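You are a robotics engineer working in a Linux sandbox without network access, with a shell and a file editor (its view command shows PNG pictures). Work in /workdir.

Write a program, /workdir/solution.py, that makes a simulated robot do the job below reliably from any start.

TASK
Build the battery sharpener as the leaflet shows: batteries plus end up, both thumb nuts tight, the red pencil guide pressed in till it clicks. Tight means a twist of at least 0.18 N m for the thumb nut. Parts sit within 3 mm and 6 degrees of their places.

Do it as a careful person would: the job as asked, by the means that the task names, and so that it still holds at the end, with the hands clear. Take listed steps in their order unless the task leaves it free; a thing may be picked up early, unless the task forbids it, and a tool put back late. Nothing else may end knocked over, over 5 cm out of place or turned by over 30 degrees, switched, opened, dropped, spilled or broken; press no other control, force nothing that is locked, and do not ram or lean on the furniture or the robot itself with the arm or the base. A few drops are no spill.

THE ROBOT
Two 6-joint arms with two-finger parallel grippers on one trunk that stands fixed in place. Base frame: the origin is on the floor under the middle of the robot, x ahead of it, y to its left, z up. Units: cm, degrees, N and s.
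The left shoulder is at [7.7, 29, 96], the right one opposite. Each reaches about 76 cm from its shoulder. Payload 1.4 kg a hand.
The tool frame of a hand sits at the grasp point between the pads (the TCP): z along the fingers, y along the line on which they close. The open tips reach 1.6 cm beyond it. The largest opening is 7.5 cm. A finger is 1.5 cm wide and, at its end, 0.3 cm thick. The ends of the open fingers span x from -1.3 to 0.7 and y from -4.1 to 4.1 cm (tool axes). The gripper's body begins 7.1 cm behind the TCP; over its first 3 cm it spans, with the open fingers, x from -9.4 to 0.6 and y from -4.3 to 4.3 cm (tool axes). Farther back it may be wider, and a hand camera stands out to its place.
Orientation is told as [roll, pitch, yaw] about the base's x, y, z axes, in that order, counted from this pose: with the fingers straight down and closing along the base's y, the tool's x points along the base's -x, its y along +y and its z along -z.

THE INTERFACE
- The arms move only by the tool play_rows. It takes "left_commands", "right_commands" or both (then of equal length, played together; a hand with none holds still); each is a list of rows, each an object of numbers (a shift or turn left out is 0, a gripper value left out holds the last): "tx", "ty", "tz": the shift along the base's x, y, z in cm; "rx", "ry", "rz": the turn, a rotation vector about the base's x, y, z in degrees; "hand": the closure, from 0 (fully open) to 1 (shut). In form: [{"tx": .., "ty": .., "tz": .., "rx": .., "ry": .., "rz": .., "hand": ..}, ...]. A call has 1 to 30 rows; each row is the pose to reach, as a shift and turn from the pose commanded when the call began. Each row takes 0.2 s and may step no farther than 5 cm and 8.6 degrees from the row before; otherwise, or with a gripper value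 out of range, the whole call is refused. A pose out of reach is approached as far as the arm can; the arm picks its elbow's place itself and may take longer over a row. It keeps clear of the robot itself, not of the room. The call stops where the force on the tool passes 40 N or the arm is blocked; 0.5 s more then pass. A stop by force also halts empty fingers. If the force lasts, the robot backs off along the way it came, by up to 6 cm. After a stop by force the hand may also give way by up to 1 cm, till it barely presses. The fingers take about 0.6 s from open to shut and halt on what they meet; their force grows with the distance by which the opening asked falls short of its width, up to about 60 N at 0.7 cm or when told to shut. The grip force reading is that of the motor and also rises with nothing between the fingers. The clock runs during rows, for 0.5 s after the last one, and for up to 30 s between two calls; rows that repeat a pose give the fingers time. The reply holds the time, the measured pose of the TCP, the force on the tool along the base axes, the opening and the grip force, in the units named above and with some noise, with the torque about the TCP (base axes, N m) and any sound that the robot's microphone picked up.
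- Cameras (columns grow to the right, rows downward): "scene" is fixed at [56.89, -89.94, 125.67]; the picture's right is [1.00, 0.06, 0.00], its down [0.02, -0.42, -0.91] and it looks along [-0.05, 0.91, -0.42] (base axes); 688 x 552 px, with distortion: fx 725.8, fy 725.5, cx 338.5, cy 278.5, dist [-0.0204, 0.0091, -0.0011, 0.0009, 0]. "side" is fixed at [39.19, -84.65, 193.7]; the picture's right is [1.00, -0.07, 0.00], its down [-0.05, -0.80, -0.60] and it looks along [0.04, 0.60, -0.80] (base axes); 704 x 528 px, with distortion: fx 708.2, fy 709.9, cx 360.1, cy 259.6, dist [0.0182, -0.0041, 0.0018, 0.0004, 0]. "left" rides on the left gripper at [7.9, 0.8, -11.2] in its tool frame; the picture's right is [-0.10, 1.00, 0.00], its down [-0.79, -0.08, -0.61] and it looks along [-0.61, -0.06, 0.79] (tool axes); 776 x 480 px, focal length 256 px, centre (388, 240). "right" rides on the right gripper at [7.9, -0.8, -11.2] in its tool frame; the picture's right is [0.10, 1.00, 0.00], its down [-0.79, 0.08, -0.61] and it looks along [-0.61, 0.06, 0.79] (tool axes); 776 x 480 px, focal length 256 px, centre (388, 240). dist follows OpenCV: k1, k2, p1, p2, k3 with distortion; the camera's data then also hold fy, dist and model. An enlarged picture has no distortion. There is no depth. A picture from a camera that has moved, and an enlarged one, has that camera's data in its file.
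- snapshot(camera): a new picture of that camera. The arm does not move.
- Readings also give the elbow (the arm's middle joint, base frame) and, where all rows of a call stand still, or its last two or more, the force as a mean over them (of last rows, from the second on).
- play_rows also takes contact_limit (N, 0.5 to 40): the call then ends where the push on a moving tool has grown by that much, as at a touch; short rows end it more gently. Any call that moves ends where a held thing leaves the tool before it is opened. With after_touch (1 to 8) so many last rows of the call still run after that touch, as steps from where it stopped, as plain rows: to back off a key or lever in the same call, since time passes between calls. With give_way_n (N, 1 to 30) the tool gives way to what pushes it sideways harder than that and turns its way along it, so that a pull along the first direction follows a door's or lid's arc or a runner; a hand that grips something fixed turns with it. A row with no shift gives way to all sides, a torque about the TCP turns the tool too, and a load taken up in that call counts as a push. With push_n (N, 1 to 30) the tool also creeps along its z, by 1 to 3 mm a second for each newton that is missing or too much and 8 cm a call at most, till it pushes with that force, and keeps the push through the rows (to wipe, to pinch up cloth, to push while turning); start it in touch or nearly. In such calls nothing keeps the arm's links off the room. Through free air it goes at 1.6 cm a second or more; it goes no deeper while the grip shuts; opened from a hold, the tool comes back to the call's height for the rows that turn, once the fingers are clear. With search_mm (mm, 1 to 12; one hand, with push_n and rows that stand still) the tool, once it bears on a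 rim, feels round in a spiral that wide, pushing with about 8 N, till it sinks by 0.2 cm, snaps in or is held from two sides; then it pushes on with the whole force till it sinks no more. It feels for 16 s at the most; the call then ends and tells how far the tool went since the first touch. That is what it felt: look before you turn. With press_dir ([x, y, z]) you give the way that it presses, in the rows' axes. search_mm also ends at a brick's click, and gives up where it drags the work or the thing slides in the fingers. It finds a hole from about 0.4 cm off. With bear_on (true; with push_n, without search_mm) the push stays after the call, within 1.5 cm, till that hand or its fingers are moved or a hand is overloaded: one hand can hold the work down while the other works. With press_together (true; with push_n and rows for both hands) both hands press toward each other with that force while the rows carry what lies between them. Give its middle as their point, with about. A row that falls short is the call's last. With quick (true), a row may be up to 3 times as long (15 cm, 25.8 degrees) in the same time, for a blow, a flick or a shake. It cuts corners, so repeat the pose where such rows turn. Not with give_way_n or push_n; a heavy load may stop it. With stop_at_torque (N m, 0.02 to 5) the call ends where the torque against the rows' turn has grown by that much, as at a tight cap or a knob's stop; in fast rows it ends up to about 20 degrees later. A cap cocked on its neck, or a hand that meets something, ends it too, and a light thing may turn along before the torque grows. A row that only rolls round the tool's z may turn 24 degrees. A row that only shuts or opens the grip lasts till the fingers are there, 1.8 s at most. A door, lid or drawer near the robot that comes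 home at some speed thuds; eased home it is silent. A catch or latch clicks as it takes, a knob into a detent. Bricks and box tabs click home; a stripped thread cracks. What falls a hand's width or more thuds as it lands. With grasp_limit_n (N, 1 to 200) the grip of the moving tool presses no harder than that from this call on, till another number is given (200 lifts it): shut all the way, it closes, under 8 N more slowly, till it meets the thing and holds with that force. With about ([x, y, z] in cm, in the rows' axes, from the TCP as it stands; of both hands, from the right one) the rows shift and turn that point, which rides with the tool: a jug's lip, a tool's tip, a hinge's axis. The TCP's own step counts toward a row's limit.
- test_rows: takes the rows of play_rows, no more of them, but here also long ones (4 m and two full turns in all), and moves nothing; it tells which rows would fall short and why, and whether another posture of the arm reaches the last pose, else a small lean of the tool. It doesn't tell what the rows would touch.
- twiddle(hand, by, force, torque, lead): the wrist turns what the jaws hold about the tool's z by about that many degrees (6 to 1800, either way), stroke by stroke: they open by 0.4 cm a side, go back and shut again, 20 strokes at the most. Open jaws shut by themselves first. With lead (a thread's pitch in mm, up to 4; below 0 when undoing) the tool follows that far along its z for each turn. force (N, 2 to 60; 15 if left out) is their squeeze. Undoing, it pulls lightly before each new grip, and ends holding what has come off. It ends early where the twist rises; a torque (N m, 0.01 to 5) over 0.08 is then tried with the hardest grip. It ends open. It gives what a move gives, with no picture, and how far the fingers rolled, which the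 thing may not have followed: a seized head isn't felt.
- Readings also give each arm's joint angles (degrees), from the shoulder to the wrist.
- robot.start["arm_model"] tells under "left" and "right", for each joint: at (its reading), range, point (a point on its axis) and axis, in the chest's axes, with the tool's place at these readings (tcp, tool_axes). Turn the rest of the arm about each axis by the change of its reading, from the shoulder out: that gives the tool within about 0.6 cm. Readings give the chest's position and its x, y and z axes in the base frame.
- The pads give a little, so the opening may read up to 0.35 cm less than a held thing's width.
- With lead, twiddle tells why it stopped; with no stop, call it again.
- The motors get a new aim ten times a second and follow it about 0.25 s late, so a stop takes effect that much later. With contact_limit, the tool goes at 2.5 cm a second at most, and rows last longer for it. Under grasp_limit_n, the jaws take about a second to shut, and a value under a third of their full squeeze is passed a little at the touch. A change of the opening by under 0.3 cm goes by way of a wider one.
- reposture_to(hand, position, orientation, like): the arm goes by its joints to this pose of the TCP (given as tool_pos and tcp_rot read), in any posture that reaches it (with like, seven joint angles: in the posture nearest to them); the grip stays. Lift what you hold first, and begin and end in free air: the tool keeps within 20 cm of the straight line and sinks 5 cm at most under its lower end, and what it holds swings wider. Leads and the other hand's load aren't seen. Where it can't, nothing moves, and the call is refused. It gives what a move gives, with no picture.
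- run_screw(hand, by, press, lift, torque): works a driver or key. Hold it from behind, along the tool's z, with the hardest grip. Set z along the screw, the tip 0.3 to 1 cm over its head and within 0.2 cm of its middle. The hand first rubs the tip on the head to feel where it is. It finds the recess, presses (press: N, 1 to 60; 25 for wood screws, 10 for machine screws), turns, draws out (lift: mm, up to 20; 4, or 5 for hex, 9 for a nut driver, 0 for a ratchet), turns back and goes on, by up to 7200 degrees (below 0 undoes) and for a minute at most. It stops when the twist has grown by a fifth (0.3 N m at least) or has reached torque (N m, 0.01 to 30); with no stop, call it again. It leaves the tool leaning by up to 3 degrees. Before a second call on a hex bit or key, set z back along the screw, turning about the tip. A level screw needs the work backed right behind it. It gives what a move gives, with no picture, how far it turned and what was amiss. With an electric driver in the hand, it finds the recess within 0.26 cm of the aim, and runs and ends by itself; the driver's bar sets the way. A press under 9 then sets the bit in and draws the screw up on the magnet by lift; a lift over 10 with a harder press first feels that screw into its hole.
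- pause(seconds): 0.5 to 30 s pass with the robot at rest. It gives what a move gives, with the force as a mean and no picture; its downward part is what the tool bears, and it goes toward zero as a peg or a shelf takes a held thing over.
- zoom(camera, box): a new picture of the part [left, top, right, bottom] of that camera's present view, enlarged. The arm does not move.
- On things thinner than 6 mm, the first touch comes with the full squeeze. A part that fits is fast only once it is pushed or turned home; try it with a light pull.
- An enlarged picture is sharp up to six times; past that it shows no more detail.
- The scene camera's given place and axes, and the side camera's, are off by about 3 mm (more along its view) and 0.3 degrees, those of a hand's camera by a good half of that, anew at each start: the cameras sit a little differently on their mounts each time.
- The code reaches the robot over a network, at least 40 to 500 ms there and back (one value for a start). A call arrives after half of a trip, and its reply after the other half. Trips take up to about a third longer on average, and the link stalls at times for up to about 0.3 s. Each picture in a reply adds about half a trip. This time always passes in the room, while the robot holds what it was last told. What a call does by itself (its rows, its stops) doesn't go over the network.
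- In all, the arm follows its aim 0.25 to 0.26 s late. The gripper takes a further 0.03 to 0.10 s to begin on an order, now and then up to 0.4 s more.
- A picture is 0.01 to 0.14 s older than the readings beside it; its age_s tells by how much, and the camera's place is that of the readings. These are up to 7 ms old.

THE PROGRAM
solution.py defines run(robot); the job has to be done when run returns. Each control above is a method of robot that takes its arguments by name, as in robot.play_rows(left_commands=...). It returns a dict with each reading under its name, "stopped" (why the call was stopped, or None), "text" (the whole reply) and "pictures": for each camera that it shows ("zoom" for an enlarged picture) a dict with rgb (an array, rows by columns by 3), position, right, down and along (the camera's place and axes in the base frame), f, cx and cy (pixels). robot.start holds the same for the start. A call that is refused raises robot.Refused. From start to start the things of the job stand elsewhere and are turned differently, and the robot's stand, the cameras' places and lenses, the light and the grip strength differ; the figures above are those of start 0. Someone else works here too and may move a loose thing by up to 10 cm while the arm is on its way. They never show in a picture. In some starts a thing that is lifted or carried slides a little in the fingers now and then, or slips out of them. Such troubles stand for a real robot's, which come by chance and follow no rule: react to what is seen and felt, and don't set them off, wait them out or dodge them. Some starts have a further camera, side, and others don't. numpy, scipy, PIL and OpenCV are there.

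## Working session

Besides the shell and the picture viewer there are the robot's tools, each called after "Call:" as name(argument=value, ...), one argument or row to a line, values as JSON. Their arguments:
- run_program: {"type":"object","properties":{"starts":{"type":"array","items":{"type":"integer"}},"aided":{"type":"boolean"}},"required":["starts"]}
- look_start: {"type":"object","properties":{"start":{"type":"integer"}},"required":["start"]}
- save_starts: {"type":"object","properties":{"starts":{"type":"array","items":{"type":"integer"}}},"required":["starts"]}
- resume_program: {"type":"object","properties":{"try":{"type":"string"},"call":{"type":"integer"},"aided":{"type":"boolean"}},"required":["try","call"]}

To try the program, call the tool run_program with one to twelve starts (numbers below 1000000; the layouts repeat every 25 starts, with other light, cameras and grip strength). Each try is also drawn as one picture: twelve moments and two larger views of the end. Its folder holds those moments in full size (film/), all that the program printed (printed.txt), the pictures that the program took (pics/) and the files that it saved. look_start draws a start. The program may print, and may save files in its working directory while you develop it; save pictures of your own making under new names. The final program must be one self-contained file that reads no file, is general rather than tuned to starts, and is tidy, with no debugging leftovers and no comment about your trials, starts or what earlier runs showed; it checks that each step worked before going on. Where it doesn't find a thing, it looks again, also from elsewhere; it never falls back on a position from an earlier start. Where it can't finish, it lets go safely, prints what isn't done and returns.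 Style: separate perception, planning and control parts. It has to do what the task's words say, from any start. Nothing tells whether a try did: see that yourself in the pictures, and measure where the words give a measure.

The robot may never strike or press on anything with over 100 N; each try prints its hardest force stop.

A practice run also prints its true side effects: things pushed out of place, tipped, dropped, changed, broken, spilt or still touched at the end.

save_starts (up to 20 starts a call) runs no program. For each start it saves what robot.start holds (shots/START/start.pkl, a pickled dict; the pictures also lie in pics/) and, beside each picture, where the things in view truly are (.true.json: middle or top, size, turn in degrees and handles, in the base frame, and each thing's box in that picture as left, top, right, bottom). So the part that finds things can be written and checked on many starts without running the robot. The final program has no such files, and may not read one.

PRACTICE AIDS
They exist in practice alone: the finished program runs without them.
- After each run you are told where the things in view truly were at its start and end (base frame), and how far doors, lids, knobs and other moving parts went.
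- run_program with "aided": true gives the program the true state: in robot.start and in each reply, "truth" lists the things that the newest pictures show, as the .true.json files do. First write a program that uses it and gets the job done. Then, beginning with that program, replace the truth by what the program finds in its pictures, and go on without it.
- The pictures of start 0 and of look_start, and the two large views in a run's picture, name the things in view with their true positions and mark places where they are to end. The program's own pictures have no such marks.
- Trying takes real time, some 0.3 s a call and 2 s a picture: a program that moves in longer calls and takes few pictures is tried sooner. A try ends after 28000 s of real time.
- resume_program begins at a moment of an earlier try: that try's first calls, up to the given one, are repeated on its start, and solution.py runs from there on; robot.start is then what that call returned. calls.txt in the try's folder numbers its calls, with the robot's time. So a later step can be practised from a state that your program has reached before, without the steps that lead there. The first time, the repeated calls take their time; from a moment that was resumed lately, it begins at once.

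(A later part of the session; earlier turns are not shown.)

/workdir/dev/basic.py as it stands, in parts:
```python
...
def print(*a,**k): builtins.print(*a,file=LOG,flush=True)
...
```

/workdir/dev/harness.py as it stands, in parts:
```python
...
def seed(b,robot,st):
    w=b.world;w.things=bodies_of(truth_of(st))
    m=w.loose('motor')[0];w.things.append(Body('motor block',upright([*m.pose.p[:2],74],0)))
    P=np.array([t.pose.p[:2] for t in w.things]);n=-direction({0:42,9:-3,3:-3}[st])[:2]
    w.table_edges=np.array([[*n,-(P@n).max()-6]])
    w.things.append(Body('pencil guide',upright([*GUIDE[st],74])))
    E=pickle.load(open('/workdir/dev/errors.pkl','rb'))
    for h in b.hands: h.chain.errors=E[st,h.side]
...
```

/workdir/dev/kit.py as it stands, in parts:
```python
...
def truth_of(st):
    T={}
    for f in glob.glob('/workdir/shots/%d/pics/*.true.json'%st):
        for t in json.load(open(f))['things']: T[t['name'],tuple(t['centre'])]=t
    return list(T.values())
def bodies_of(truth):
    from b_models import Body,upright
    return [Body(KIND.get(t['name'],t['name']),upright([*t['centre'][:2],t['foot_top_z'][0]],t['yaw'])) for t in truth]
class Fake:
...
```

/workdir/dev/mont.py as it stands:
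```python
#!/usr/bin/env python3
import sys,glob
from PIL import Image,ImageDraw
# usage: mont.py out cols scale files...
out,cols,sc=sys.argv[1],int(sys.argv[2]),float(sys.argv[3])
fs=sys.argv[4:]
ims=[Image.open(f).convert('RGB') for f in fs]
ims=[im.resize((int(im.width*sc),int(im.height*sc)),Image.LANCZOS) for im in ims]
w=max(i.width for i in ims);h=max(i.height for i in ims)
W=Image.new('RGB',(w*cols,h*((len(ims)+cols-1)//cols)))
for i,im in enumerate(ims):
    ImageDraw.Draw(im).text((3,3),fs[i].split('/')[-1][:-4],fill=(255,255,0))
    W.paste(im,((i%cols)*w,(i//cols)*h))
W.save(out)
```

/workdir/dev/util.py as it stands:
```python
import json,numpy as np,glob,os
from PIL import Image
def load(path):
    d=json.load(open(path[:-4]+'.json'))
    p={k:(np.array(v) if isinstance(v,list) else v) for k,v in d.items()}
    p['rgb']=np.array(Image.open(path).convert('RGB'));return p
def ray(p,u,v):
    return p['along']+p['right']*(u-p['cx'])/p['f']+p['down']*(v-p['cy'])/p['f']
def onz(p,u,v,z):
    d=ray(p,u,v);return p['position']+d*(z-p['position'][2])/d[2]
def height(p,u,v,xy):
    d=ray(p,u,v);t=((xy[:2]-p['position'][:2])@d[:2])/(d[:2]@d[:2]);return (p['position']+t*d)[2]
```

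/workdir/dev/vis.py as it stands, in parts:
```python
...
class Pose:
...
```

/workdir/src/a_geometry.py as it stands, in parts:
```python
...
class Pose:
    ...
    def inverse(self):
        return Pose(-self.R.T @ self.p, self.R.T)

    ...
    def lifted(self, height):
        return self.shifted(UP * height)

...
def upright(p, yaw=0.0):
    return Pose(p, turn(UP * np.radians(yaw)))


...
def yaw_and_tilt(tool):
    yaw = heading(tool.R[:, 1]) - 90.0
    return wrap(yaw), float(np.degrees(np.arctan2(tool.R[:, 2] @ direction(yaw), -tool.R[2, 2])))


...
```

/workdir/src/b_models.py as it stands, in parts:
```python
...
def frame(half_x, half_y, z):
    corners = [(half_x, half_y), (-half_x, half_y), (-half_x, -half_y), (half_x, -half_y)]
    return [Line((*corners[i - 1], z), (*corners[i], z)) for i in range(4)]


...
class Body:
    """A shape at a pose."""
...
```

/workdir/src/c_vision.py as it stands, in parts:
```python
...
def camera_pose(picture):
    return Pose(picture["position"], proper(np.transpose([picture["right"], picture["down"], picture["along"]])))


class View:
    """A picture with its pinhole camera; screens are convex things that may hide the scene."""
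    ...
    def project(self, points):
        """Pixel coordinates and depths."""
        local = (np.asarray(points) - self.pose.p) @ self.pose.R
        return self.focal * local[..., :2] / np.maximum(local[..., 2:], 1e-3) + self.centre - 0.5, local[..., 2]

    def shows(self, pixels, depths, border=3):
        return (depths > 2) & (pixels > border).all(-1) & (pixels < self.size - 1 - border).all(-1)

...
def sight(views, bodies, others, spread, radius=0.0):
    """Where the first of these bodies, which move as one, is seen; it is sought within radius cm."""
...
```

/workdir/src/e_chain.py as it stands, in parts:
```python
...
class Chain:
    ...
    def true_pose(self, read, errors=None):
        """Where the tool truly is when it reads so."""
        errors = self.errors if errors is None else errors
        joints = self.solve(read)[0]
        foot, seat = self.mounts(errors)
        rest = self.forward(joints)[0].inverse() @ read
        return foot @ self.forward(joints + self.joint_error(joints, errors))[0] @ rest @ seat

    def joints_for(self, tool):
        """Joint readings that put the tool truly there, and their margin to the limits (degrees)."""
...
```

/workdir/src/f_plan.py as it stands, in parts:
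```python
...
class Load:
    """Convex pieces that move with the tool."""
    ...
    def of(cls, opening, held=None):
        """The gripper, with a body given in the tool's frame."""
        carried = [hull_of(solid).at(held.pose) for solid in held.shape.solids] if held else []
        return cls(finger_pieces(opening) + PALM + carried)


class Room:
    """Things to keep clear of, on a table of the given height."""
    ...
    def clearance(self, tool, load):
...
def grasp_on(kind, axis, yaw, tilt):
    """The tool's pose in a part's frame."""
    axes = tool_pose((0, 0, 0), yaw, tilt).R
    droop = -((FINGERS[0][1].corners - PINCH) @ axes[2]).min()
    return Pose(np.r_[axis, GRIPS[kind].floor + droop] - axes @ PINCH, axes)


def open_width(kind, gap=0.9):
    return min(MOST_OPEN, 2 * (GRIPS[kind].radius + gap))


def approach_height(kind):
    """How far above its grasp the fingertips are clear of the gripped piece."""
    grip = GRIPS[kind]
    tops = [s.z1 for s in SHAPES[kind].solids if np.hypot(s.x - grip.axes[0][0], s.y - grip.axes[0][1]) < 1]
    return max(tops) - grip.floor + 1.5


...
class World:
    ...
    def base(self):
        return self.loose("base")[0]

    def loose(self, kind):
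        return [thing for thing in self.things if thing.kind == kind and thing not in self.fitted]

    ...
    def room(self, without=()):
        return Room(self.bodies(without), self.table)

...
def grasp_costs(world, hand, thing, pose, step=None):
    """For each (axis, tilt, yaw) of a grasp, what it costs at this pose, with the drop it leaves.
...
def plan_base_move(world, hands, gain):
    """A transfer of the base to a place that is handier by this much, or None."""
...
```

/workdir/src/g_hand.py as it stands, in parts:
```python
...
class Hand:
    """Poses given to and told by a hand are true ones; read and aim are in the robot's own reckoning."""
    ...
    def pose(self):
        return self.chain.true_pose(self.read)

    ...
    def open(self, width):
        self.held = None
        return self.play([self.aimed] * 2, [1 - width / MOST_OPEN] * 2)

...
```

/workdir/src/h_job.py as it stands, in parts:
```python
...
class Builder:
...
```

View /tmp/a.png

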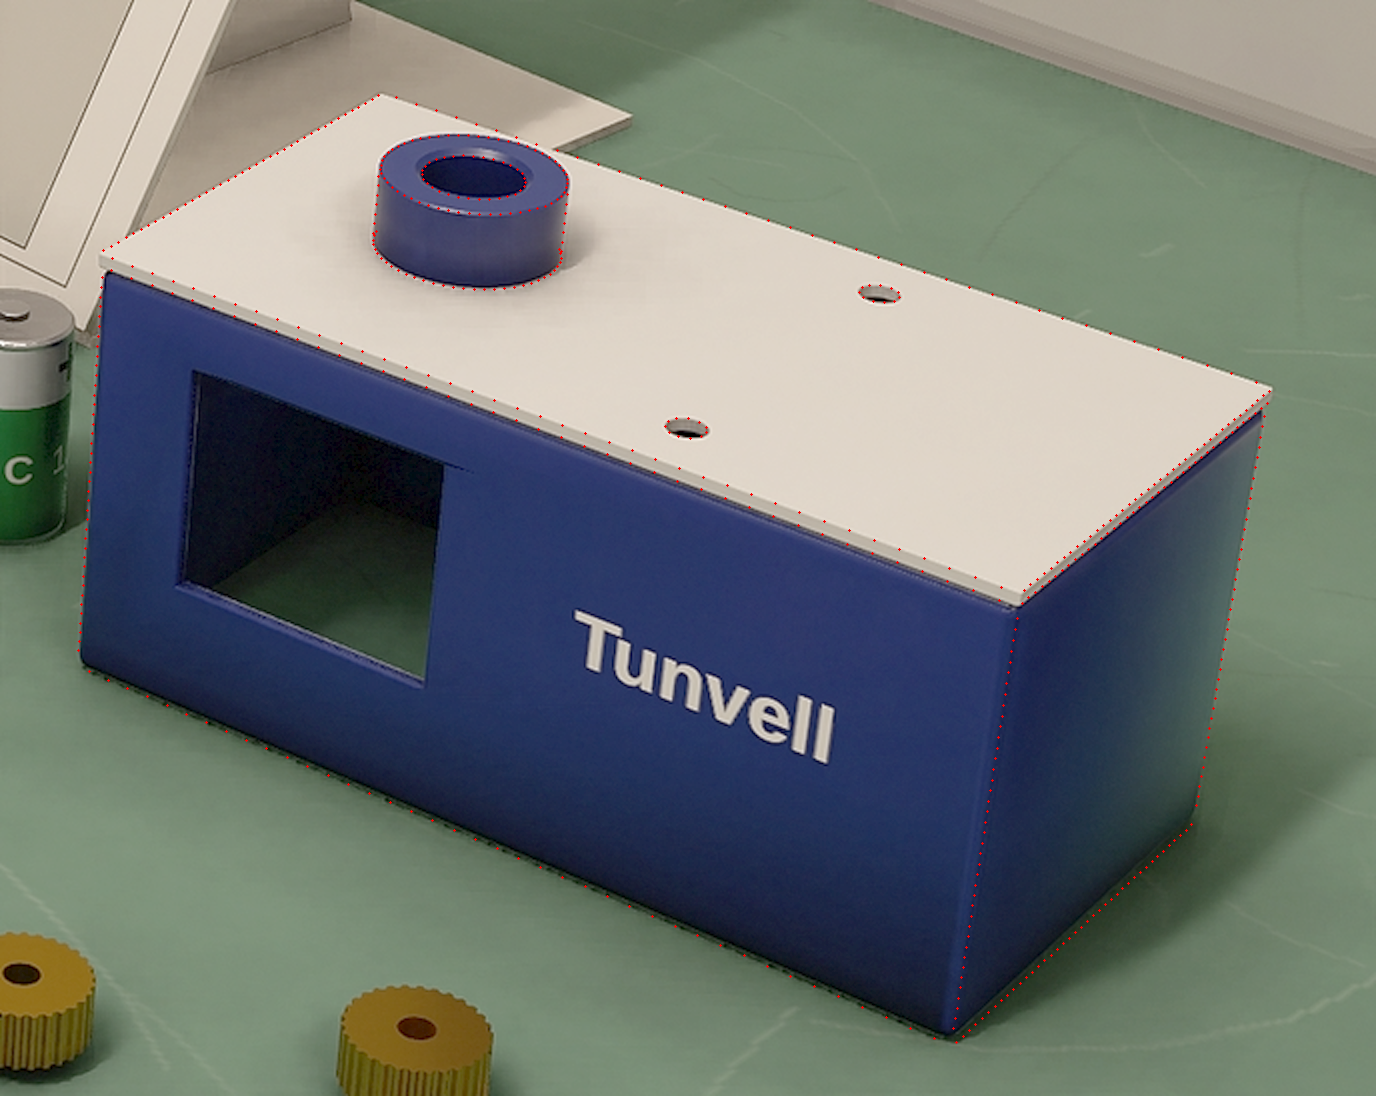

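```bash
cd /workdir; grep -a "standing\|held" runs/010_start3/log.txt | head -24 | cut -c1-170; grep -a "seat q" runs/010_start3/log.txt | cut -c1-150 | sed -n '1,3p;11,20p'; grep -a "c6[0-9]\]" runs/010_start3/log.txt | grep "   \." | cut -c1-170
```

```text
[  17 c4] standing base q 0.83 416 shift [-0.02  0.26 -0.23] lean 0.50 1
[  21 c7] standing base q 0.78 376 shift [ 0.09 -0.04 -0.3 ] lean 0.51 2
[  25 c11] held base q 0.77 348 change [ 0.02  0.01 -0.01  0.02  0.06 -0.06] pinch [-3.67  2.15  2.66] 3
[  29 c13] held base q 0.77 348 change [-0.    0.    0.    0.    0.01 -0.01] pinch [-3.67  2.15  2.67] 4
[  34 c18] standing base q 0.77 435 shift [-0.01 -0.09 -0.3 ] lean 0.53 5
[  44 c21] standing hood q 0.79 364 shift [0.15 0.02 0.15] lean 0.37 6
[  47 c24] standing hood q 0.86 363 shift [0.04 0.05 0.06] lean 0.38 7
[  50 c28] held hood q 0.85 345 change [-0.01 -0.12  0.07  0.03  0.02  0.04] pinch [ 2.11 -0.08  9.67] 8
[  59 c32] held hood q 0.85 350 change [ 0.02  0.01 -0.01 -0.04  0.04  0.04] pinch [ 2.12 -0.07  9.66] 9
[  64 c35] held hood q 0.85 345 change [ 0.    0.    0.01 -0.02  0.01  0.  ] pinch [ 2.13 -0.07  9.66] 11
[  68 c38] held hood q 0.85 345 change [ 0.   -0.    0.    0.02  0.    0.02] pinch [ 2.13 -0.07  9.67] 13
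[  72 c41] held hood q 0.85 346 change [-0.    0.   -0.   -0.   -0.    0.01] pinch [ 2.12 -0.07  9.66] 15
[  75 c44] held hood q 0.86 350 change [ 0.    0.   -0.   -0.02 -0.01  0.  ] pinch [ 2.12 -0.07  9.66] 17
[  79 c47] held hood q 0.87 345 change [ 0.   -0.    0.    0.    0.01  0.01] pinch [ 2.13 -0.07  9.66] 19
[  82 c50] held hood q 0.87 346 change [-0.    0.   -0.   -0.   -0.    0.02] pinch [ 2.13 -0.07  9.66] 21
[  86 c53] held hood q 0.86 344 change [ 0.   -0.    0.    0.01  0.    0.01] pinch [ 2.13 -0.07  9.66] 23
[  89 c56] held hood q 0.86 350 change [-0.    0.   -0.01 -0.01 -0.    0.01] pinch [ 2.13 -0.07  9.66] 25
[  93 c59] held hood q 0.88 344 change [ 0.   -0.    0.    0.02 -0.01  0.01] pinch [ 2.13 -0.07  9.66] 27
[  97 c62] held hood q 0.86 339 change [0.01 0.   0.   0.01 0.04 0.02] pinch [ 2.13 -0.07  9.66] 29
[ 100 c65] held hood q 0.82 341 change [ 0.03 -0.01 -0.01  0.08  0.09  0.1 ] pinch [ 2.15 -0.07  9.66] 31
[ 111 c70] standing thumb nut q 0.79 207 shift [ 0.1  -0.05 -0.18] lean 0.32 33
[ 113 c73] standing thumb nut q 0.81 223 shift [ 0.02  0.03 -0.22] lean 0.60 34
[ 118 c77] held thumb nut q 0.84 142 change [-0.   -0.11  0.01  0.02 -0.13  0.31] pinch [-0.05 -0.08  0.79] 35
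[ 127 c81] held thumb nut q 0.79 143 change [-0.01  0.    0.03  0.02  0.22  0.14] pinch [-0.07 -0.08  0.82] 36
[  60 c32] seat q 0.79 192 base shift [-0.33 -0.47  0.07 -0.49 -0.23 -0.26] OFF [-0.38  0.52 11.38] lean 0.48 yaw 0.08 10
[  65 c35] seat q 0.76 192 base shift [ 0.06 -0.    0.04 -0.47 -0.44  0.05] OFF [-0.07 -0.06 10.91] lean 0.40 yaw 0.08 12
[  69 c38] seat q 0.74 193 base shift [ 0.02 -0.02  0.08 -0.42 -0.25 -0.01] OFF [ 0.02 -0.04 10.92] lean 0.43 yaw -0.28 14
[  97 c62] seat q 0.81 126 base shift [ 0.01 -0.04  0.09 -0.01  0.43 -0.06] OFF [-0.05 -0.04  0.78] lean 0.30 yaw -0.17 30
[ 101 c65] seat q 0.78 128 base shift [-0.03 -0.    0.15  0.07  0.66 -0.07] OFF [ 0.03 -0.01  0.06] lean 0.67 yaw -0.23 32
[ 128 c81] seat q 0.74 401 base shift [ 0.26 -0.13  0.26 -1.52 -0.32 -0.04] OFF [ 0.2  -0.28  1.62] lean 1.26 yaw 102.14 37
[ 132 c84] seat q 0.72 426 base shift [-0.01  0.    0.2  -1.65 -0.32  0.06] OFF [-0.06  0.04  1.65] lean 0.46 yaw 101.79 39
[ 136 c87] seat q 0.73 409 base shift [-0.01  0.04  0.21 -1.66 -0.27  0.03] OFF [-0.04 -0.02  1.19] lean 0.46 yaw 101.80 41
[ 139 c90] seat q 0.73 392 base shift [-0.01 -0.03  0.19 -1.65 -0.23 -0.03] OFF [-0.04 -0.03  0.93] lean 0.41 yaw 101.77 43
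[ 143 c93] seat q 0.45 390 base shift [ 0.02  0.07  0.23 -0.09 -0.21  0.04] OFF [-0.29 -0.03  0.61] lean 1.18 yaw 101.77 45
[ 148 c96] seat q 0.85 299 base shift [-0.11 -0.23  0.21 -1.8  -0.05 -0.14] OFF [-0.11 -0.03  0.46] lean 1.46 yaw 42.39 47
[ 153 c99] seat q 0.82 246 base shift [-0.03  0.04  0.24 -1.71  0.05 -0.05] OFF [-0.08  0.02  0.31] lean 1.57 yaw -18.39 49
[ 306 c173] seat q 0.69 366 base shift [ 0.34  0.55  0.32  0.   -0.72 -1.56] OFF [ 0.58 -0.08  1.81] lean 0.76 yaw 129.43 62
[  95 c60]    . r 7 to [39.56 -5.11 87.8 ] err [ 0.04  0.09 -0.  ] 0.3deg F [-0.  0. -1.] T [ 0.05 -0.02 -0.01] w 3.46 {'contact_limit': 20}  
[  99 c63]    . r 5 to [39.56 -5.11 86.93] err [0.06 0.07 0.23] 0.2deg F [3. 4. 7.] T [-0.41  0.22 -0.05] w 3.47 {'contact_limit': 20}  
[ 101 c66]    . r 2 to [39.55 -5.12 86.93] err [-0.02  0.    0.13] 0.2deg F [-1.  0.  0.] T [-0.03  0.06 -0.01] w 4.59   
[ 102 c67]    . r 4 to [39.55 -5.12 89.78] err [ 0.07  0.01 -0.07] 0.3deg F [-0.  1. -2.] T [ 0.05 -0.03  0.01] w 4.59   
[ 107 c68]    . r 2 to [39.55 -5.12 89.78] err [ 0.04  0.04 -0.01] 0.2deg F [-1.  0. -1.] T [ 0.   -0.07  0.05] w 4.37   
[ 110 c69]    . r 27 to [ 44.18 -34.87  78.68] err [ 0.11 -0.13  0.12] 0.1deg F [-1. -0.  1.] T [-0.02 -0.03  0.01] w 4.37   
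```

```bash
cd /workdir; cat > /tmp/q.py <<'E'
import sys;sys.path[:0]=['/workdir/dev']
from kit import *
from g_hand import *
import util
B=bodies_of(truth_of(0))
for f in sorted(glob.glob('runs/002_start0/pics/*_zoom.png'))[6:]:
    p=util.load(f);v=View.of(p)
    for b in B:
        if v.shows(*v.project(b.corners),border=-30).mean()<.7: continue
        s=sight([v],[b],[o for o in B if o is not b],(.5,.5,.5,.002,.002,.03),1)
        c=b.pose.p+UP*b.height/2;d=(s.pose.p-b.pose.p)@v.pose.R;r=(c-v.pose.p)@v.pose.R
        a=(r+d)[:2]/(r+d)[2]-r[:2]/r[2]
        print(f[-12:],b.kind.ljust(13),'q%.2f'%s.quality,'ang(mrad)',a*1000,'cm',a*r[2],'range',r[2].round(),d[2].round(2))
E
python3 /tmp/q.py
```

```text
007_zoom.png battery       q0.74 ang(mrad) [2.12 0.47] cm [0.23 0.05] range 109.0 0.03
008_zoom.png base          q0.83 ang(mrad) [2.34 0.58] cm [0.25 0.06] range 106.0 0.62
008_zoom.png gear deck     q0.83 ang(mrad) [2.71 0.54] cm [0.35 0.07] range 128.0 0.04
009_zoom.png idler gear    q0.69 ang(mrad) [3.19 0.9 ] cm [0.42 0.12] range 132.0 0.8
009_zoom.png spacer        q0.77 ang(mrad) [3.48 0.9 ] cm [0.42 0.11] range 119.0 0.39
009_zoom.png motor         q0.81 ang(mrad) [2.85 1.22] cm [0.39 0.17] range 139.0 0.12
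010_zoom.png drive gear    q0.82 ang(mrad) [3.29 0.66] cm [0.37 0.07] range 112.0 0.48
010_zoom.png spacer        q0.80 ang(mrad) [3.26 0.7 ] cm [0.35 0.08] range 107.0 0.11
010_zoom.png spacer        q0.79 ang(mrad) [3.47 0.93] cm [0.41 0.11] range 119.0 0.11
010_zoom.png spacer        q0.80 ang(mrad) [3.18 0.91] cm [0.37 0.11] range 117.0 0.12
011_zoom.png cutter head   q0.73 ang(mrad) [3.21 0.71] cm [0.29 0.06] range 90.0 0.29
011_zoom.png shavings cup  q0.74 ang(mrad) [2.31 0.1 ] cm [0.21 0.01] range 90.0 0.58
012_zoom.png ring gear     q0.84 ang(mrad) [ 1.82 -0.14] cm [ 0.15 -0.01] range 80.0 0.45
012_zoom.png thumb nut     q0.64 ang(mrad) [ 2.   -0.28] cm [ 0.17 -0.02] range 87.0 0.77
012_zoom.png thumb nut     q0.66 ang(mrad) [ 1.91 -0.74] cm [ 0.16 -0.06] range 85.0 0.68
013_zoom.png battery       q0.67 ang(mrad) [1.51 0.54] cm [0.16 0.06] range 103.0 0.0
013_zoom.png hood          q0.85 ang(mrad) [1.59 0.3 ] cm [0.15 0.03] range 94.0 0.5
013_zoom.png thumb nut     q0.59 ang(mrad) [ 1.9  -0.21] cm [ 0.16 -0.02] range 87.0 0.52
013_zoom.png thumb nut     q0.55 ang(mrad) [ 1.92 -0.69] cm [ 0.16 -0.06] range 85.0 0.86
014_zoom.png battery       q0.73 ang(mrad) [2.13 0.41] cm [0.23 0.04] range 109.0 0.51
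014_zoom.png battery       q0.72 ang(mrad) [1.9  0.58] cm [0.2  0.06] range 103.0 0.55
```

```bash
cd /workdir; cat > /tmp/q.py <<'E'
import sys;sys.path[:0]=['/workdir/dev']
from kit import *
from g_hand import *
import util
r=Fake(3);h=Hand(r,'right');h.chain.errors=pickle.load(open('dev/errors.pkl','rb'))[3,'right']
H=SHAPES['hood'];top=[*frame(9.5,5,9.3),*[Rim(0.365, 9.3, *xy) for xy in RODS], Rim(1.78, 9.3, DRIVE_PIN[0]), Rim(1.76, 10.88, DRIVE_PIN[0]),Rim(0.975, 10.81, DRIVE_PIN[0])]
for name,edges in(('top',top),('all',H.edges)):
  SHAPES['hood']=H._replace(edges=edges)
  for n in (204,207,210,213,226,229):
    p=util.load('runs/010_start3/pics/%d_zoom.png'%n)
    v=View.of(p,h.chain.true_pose(camera_pose(p)@h.mount.inverse())@h.mount)
    b=Body('hood',upright((39.95,-9.45,75.8),-92));s=sight([v],[b],[],(.5,.5,.5,.02,.02,.03),1)
    out=[]
    for rod,z in((RODS[0],9.35),(RODS[1],11 if n<220 else 9.65)):
        nb=Body('thumb nut',s.pose@Pose((*rod,z)));t=sight([v],[nb],[],(.3,.3,.3,.01,.01,.1),.6);out+=[round(t.quality,2),(s.pose.inverse()@t.pose).p-(*rod,9.3)]
    print(name,n,'%.2f'%s.quality,s.pose.p,'%.2f'%s.pose.lean,*out,'eye',s.pose.inverse()(v.pose.p))
E
python3 /tmp/q.py
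```

```text
top 204 0.66 [40.16 -9.23 75.96] 0.18 0.49 [-0.24  0.05 -0.12] 0.52 [ 0.35 -0.17  1.5 ] eye [12.28 -2.63 23.59]
top 207 0.66 [40.2  -9.22 75.95] 0.24 0.5 [-0.24  0.05 -0.12] 0.52 [-0.11 -0.11  1.33] eye [11.87 -2.59 23.38]
top 210 0.68 [40.17 -9.27 75.93] 0.09 0.51 [-0.26  0.07 -0.16] 0.5 [-0.37 -0.05  1.29] eye [11.67 -2.69 23.32]
top 213 0.67 [40.16 -9.21 75.92] 0.25 0.49 [-0.26  0.07 -0.15] 0.5 [-0.15 -0.08  1.31] eye [11.9  -2.71 23.31]
top 226 0.58 [40.   -9.46 75.93] 0.77 0.12 [ 0.02 -0.36  0.12] 0.49 [-0.05  0.27  0.06] eye [  8.28 -10.83  22.16]
top 229 0.72 [40.02 -9.4  75.84] 0.38 0.14 [ 0.01 -0.    0.2 ] 0.5 [0.14 0.14 0.13] eye [ -1.12 -12.11  22.31]
all 204 0.71 [40.34 -9.18 75.9 ] 1.38 0.48 [-0.21  0.08 -0.14] 0.53 [ 0.41 -0.1   1.64] eye [12.33 -2.27 23.71]
all 207 0.68 [40.26 -9.21 75.93] 0.65 0.5 [-0.22  0.07 -0.14] 0.52 [-0.08 -0.07  1.37] eye [11.92 -2.45 23.4 ]
all 210 0.69 [40.25 -9.27 75.9 ] 0.67 0.51 [-0.24  0.09 -0.17] 0.5 [-0.33 -0.01  1.36] eye [11.73 -2.5  23.35]
all 213 0.68 [40.21 -9.21 75.91] 0.64 0.49 [-0.23  0.09 -0.16] 0.5 [-0.11 -0.04  1.36] eye [11.95 -2.58 23.33]
all 226 0.68 [40.06 -9.43 75.88] 0.26 0.12 [ 0.01 -0.51  0.25] 0.5 [-0.07  0.14  0.08] eye [  8.21 -11.07  22.17]
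all 229 0.76 [40.05 -9.41 75.83] 0.49 0.14 [ 0.   -0.03  0.23] 0.5 [0.14 0.12 0.14] eye [ -1.09 -12.12  22.33]
```

```bash
cd /workdir; python3 dev/mont.py /tmp/m.png 2 1 runs/010_start9/ov/00{1,2,3,4}*
```

```text
(no output)
```

View /tmp/m.png

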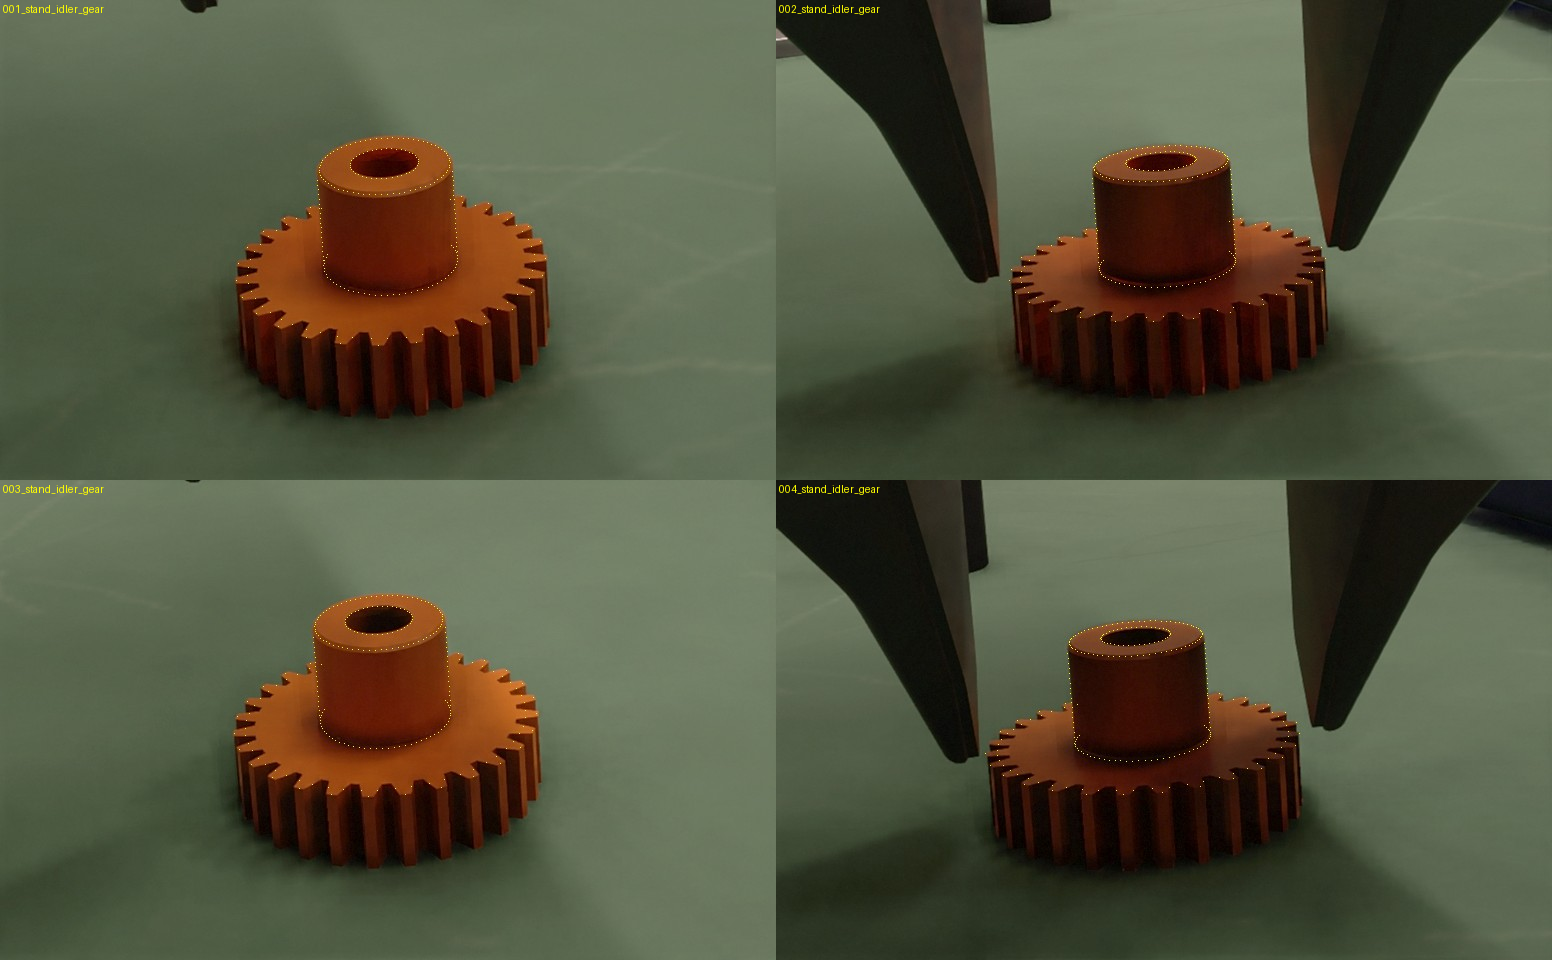

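```bash
cd /workdir; cat > /tmp/q.py <<'E'
import sys;sys.path[:0]=['/workdir/dev']
from harness import *
b=Builder(Fake(9));seed(b,None,9);w=b.world;base=w.base
own=Room([base.at(Pose())])
for h in b.hands:
  for gap in(.9,.6):
    load=Load.of(open_width('base',gap));R=[]
    for axis in WELLS:
        for tilt in TILTS:
            for yaw in range(-180,180,5):
                g=grasp_on('base',axis,yaw,tilt);m=h.chain.joints_for(base.pose@g)[1];m=min(m,h.chain.joints_for((base.pose@g).lifted(3))[1])
                if m>2.5: R.append((round(min(own.clearance(g.lifted(r),load) for r in(.6,2,3.5,6)),2),axis,tilt,yaw,round(m)))
    print(h.side,gap,sorted(R)[::-1][:8])
b=Builder(Fake(0));seed(b,None,0);w=b.world;base=w.base
mv=plan_base_move(w,b.hands,3);h=mv.hand;print(mv.grasp.p,yaw_and_tilt(mv.grasp),approach_height('base'))
g=base.pose@mv.grasp
for z in np.arange(0,20,1.5): print(z,w.room().clearance(g.lifted(z),Load.of(5.1)),h.chain.joints_for(g.lifted(z))[1])
b=Builder(Fake(3));seed(b,None,3);w=b.world;w.put(w.base,upright((40,-9.5,74),-90))
for k in(12,13,14):
    t=w.loose(STEPS[k].kind)[0];t.pose=w.base.pose@Pose(STEPS[k].seat);w.fitted.append(t)
t=w.loose('pencil guide')[0]
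for h in b.hands: print(len(grasp_costs(w,h,t,t.pose)),len(grasp_costs(w,h,t,w.base.pose@Pose(STEPS[15].seat),STEPS[15])))
E
python3 /tmp/q.py
```

```text
left 0.9 [(np.float64(0.9), (6.6, -2.2), 70, 120, 14), (np.float64(0.9), (6.6, -2.2), 70, 115, 22), (np.float64(0.9), (6.6, -2.2), 63, 120, 10), (np.float64(0.85), (6.6, -2.2), 70, 110, 27), (np.float64(0.81), (6.6, -2.2), 63, 115, 19), (np.float64(0.75), (6.6, -2.2), 70, 105, 31), (np.float64(0.62), (6.6, -2.2), 63, 110, 25), (np.float64(0.53), (6.6, -2.2), 70, 100, 34)]
left 0.6 [(np.float64(0.6), (6.6, -2.2), 70, 120, 14), (np.float64(0.6), (6.6, -2.2), 70, 115, 22), (np.float64(0.6), (6.6, -2.2), 70, 110, 27), (np.float64(0.6), (6.6, -2.2), 70, 105, 31), (np.float64(0.6), (6.6, -2.2), 70, 100, 34), (np.float64(0.6), (6.6, -2.2), 63, 120, 10), (np.float64(0.6), (6.6, -2.2), 63, 115, 19), (np.float64(0.6), (6.6, -2.2), 63, 110, 25)]
right 0.9 [(np.float64(0.9), (6.6, -2.2), 70, 125, 24), (np.float64(0.9), (6.6, -2.2), 70, 120, 24), (np.float64(0.9), (6.6, -2.2), 70, 115, 24), (np.float64(0.9), (6.6, -2.2), 63, 125, 29), (np.float64(0.9), (6.6, -2.2), 63, 120, 29), (np.float64(0.89), (6.6, -2.2), 70, 130, 26), (np.float64(0.85), (6.6, -2.2), 70, 110, 25), (np.float64(0.82), (6.6, -2.2), 56, 130, 32)]
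right 0.6 [(np.float64(0.6), (6.6, 2.2), 49, 110, 39), (np.float64(0.6), (6.6, 2.2), 42, 120, 34), (np.float64(0.6), (6.6, -2.2), 70, 135, 27), (np.float64(0.6), (6.6, -2.2), 70, 130, 26), (np.float64(0.6), (6.6, -2.2), 70, 125, 24), (np.float64(0.6), (6.6, -2.2), 70, 120, 24), (np.float64(0.6), (6.6, -2.2), 70, 115, 24), (np.float64(0.6), (6.6, -2.2), 70, 110, 25)]
[ 6.49 -2.39  3.65] (59.99999999999997, 7.0) 3.13
0.0 0.3146149431334331 9.234507513447886
1.5 0.7175904372296631 7.457371940123507
3.0 0.9648969238041316 4.53373692046744
4.5 1.207107762723427 -0.15553526904018256
6.0 1.4966215354506816 -0.5137643571263304
7.5 1.7943896704980302 -0.9123935278754196
9.0 2.0775449433110875 -1.3505107651737198
10.5 2.451441608427975 -1.8271450737344033
12.0 2.850457797957086 -2.3412758856369926
13.5 3.0 -2.947216954590402
15.0 3.0 -4.389794546132275
16.5 3.0 -5.801122154150295
18.0 3.0 -7.180543807468824
19.5 3.0 -8.5275808239102
144 0
30 0
```

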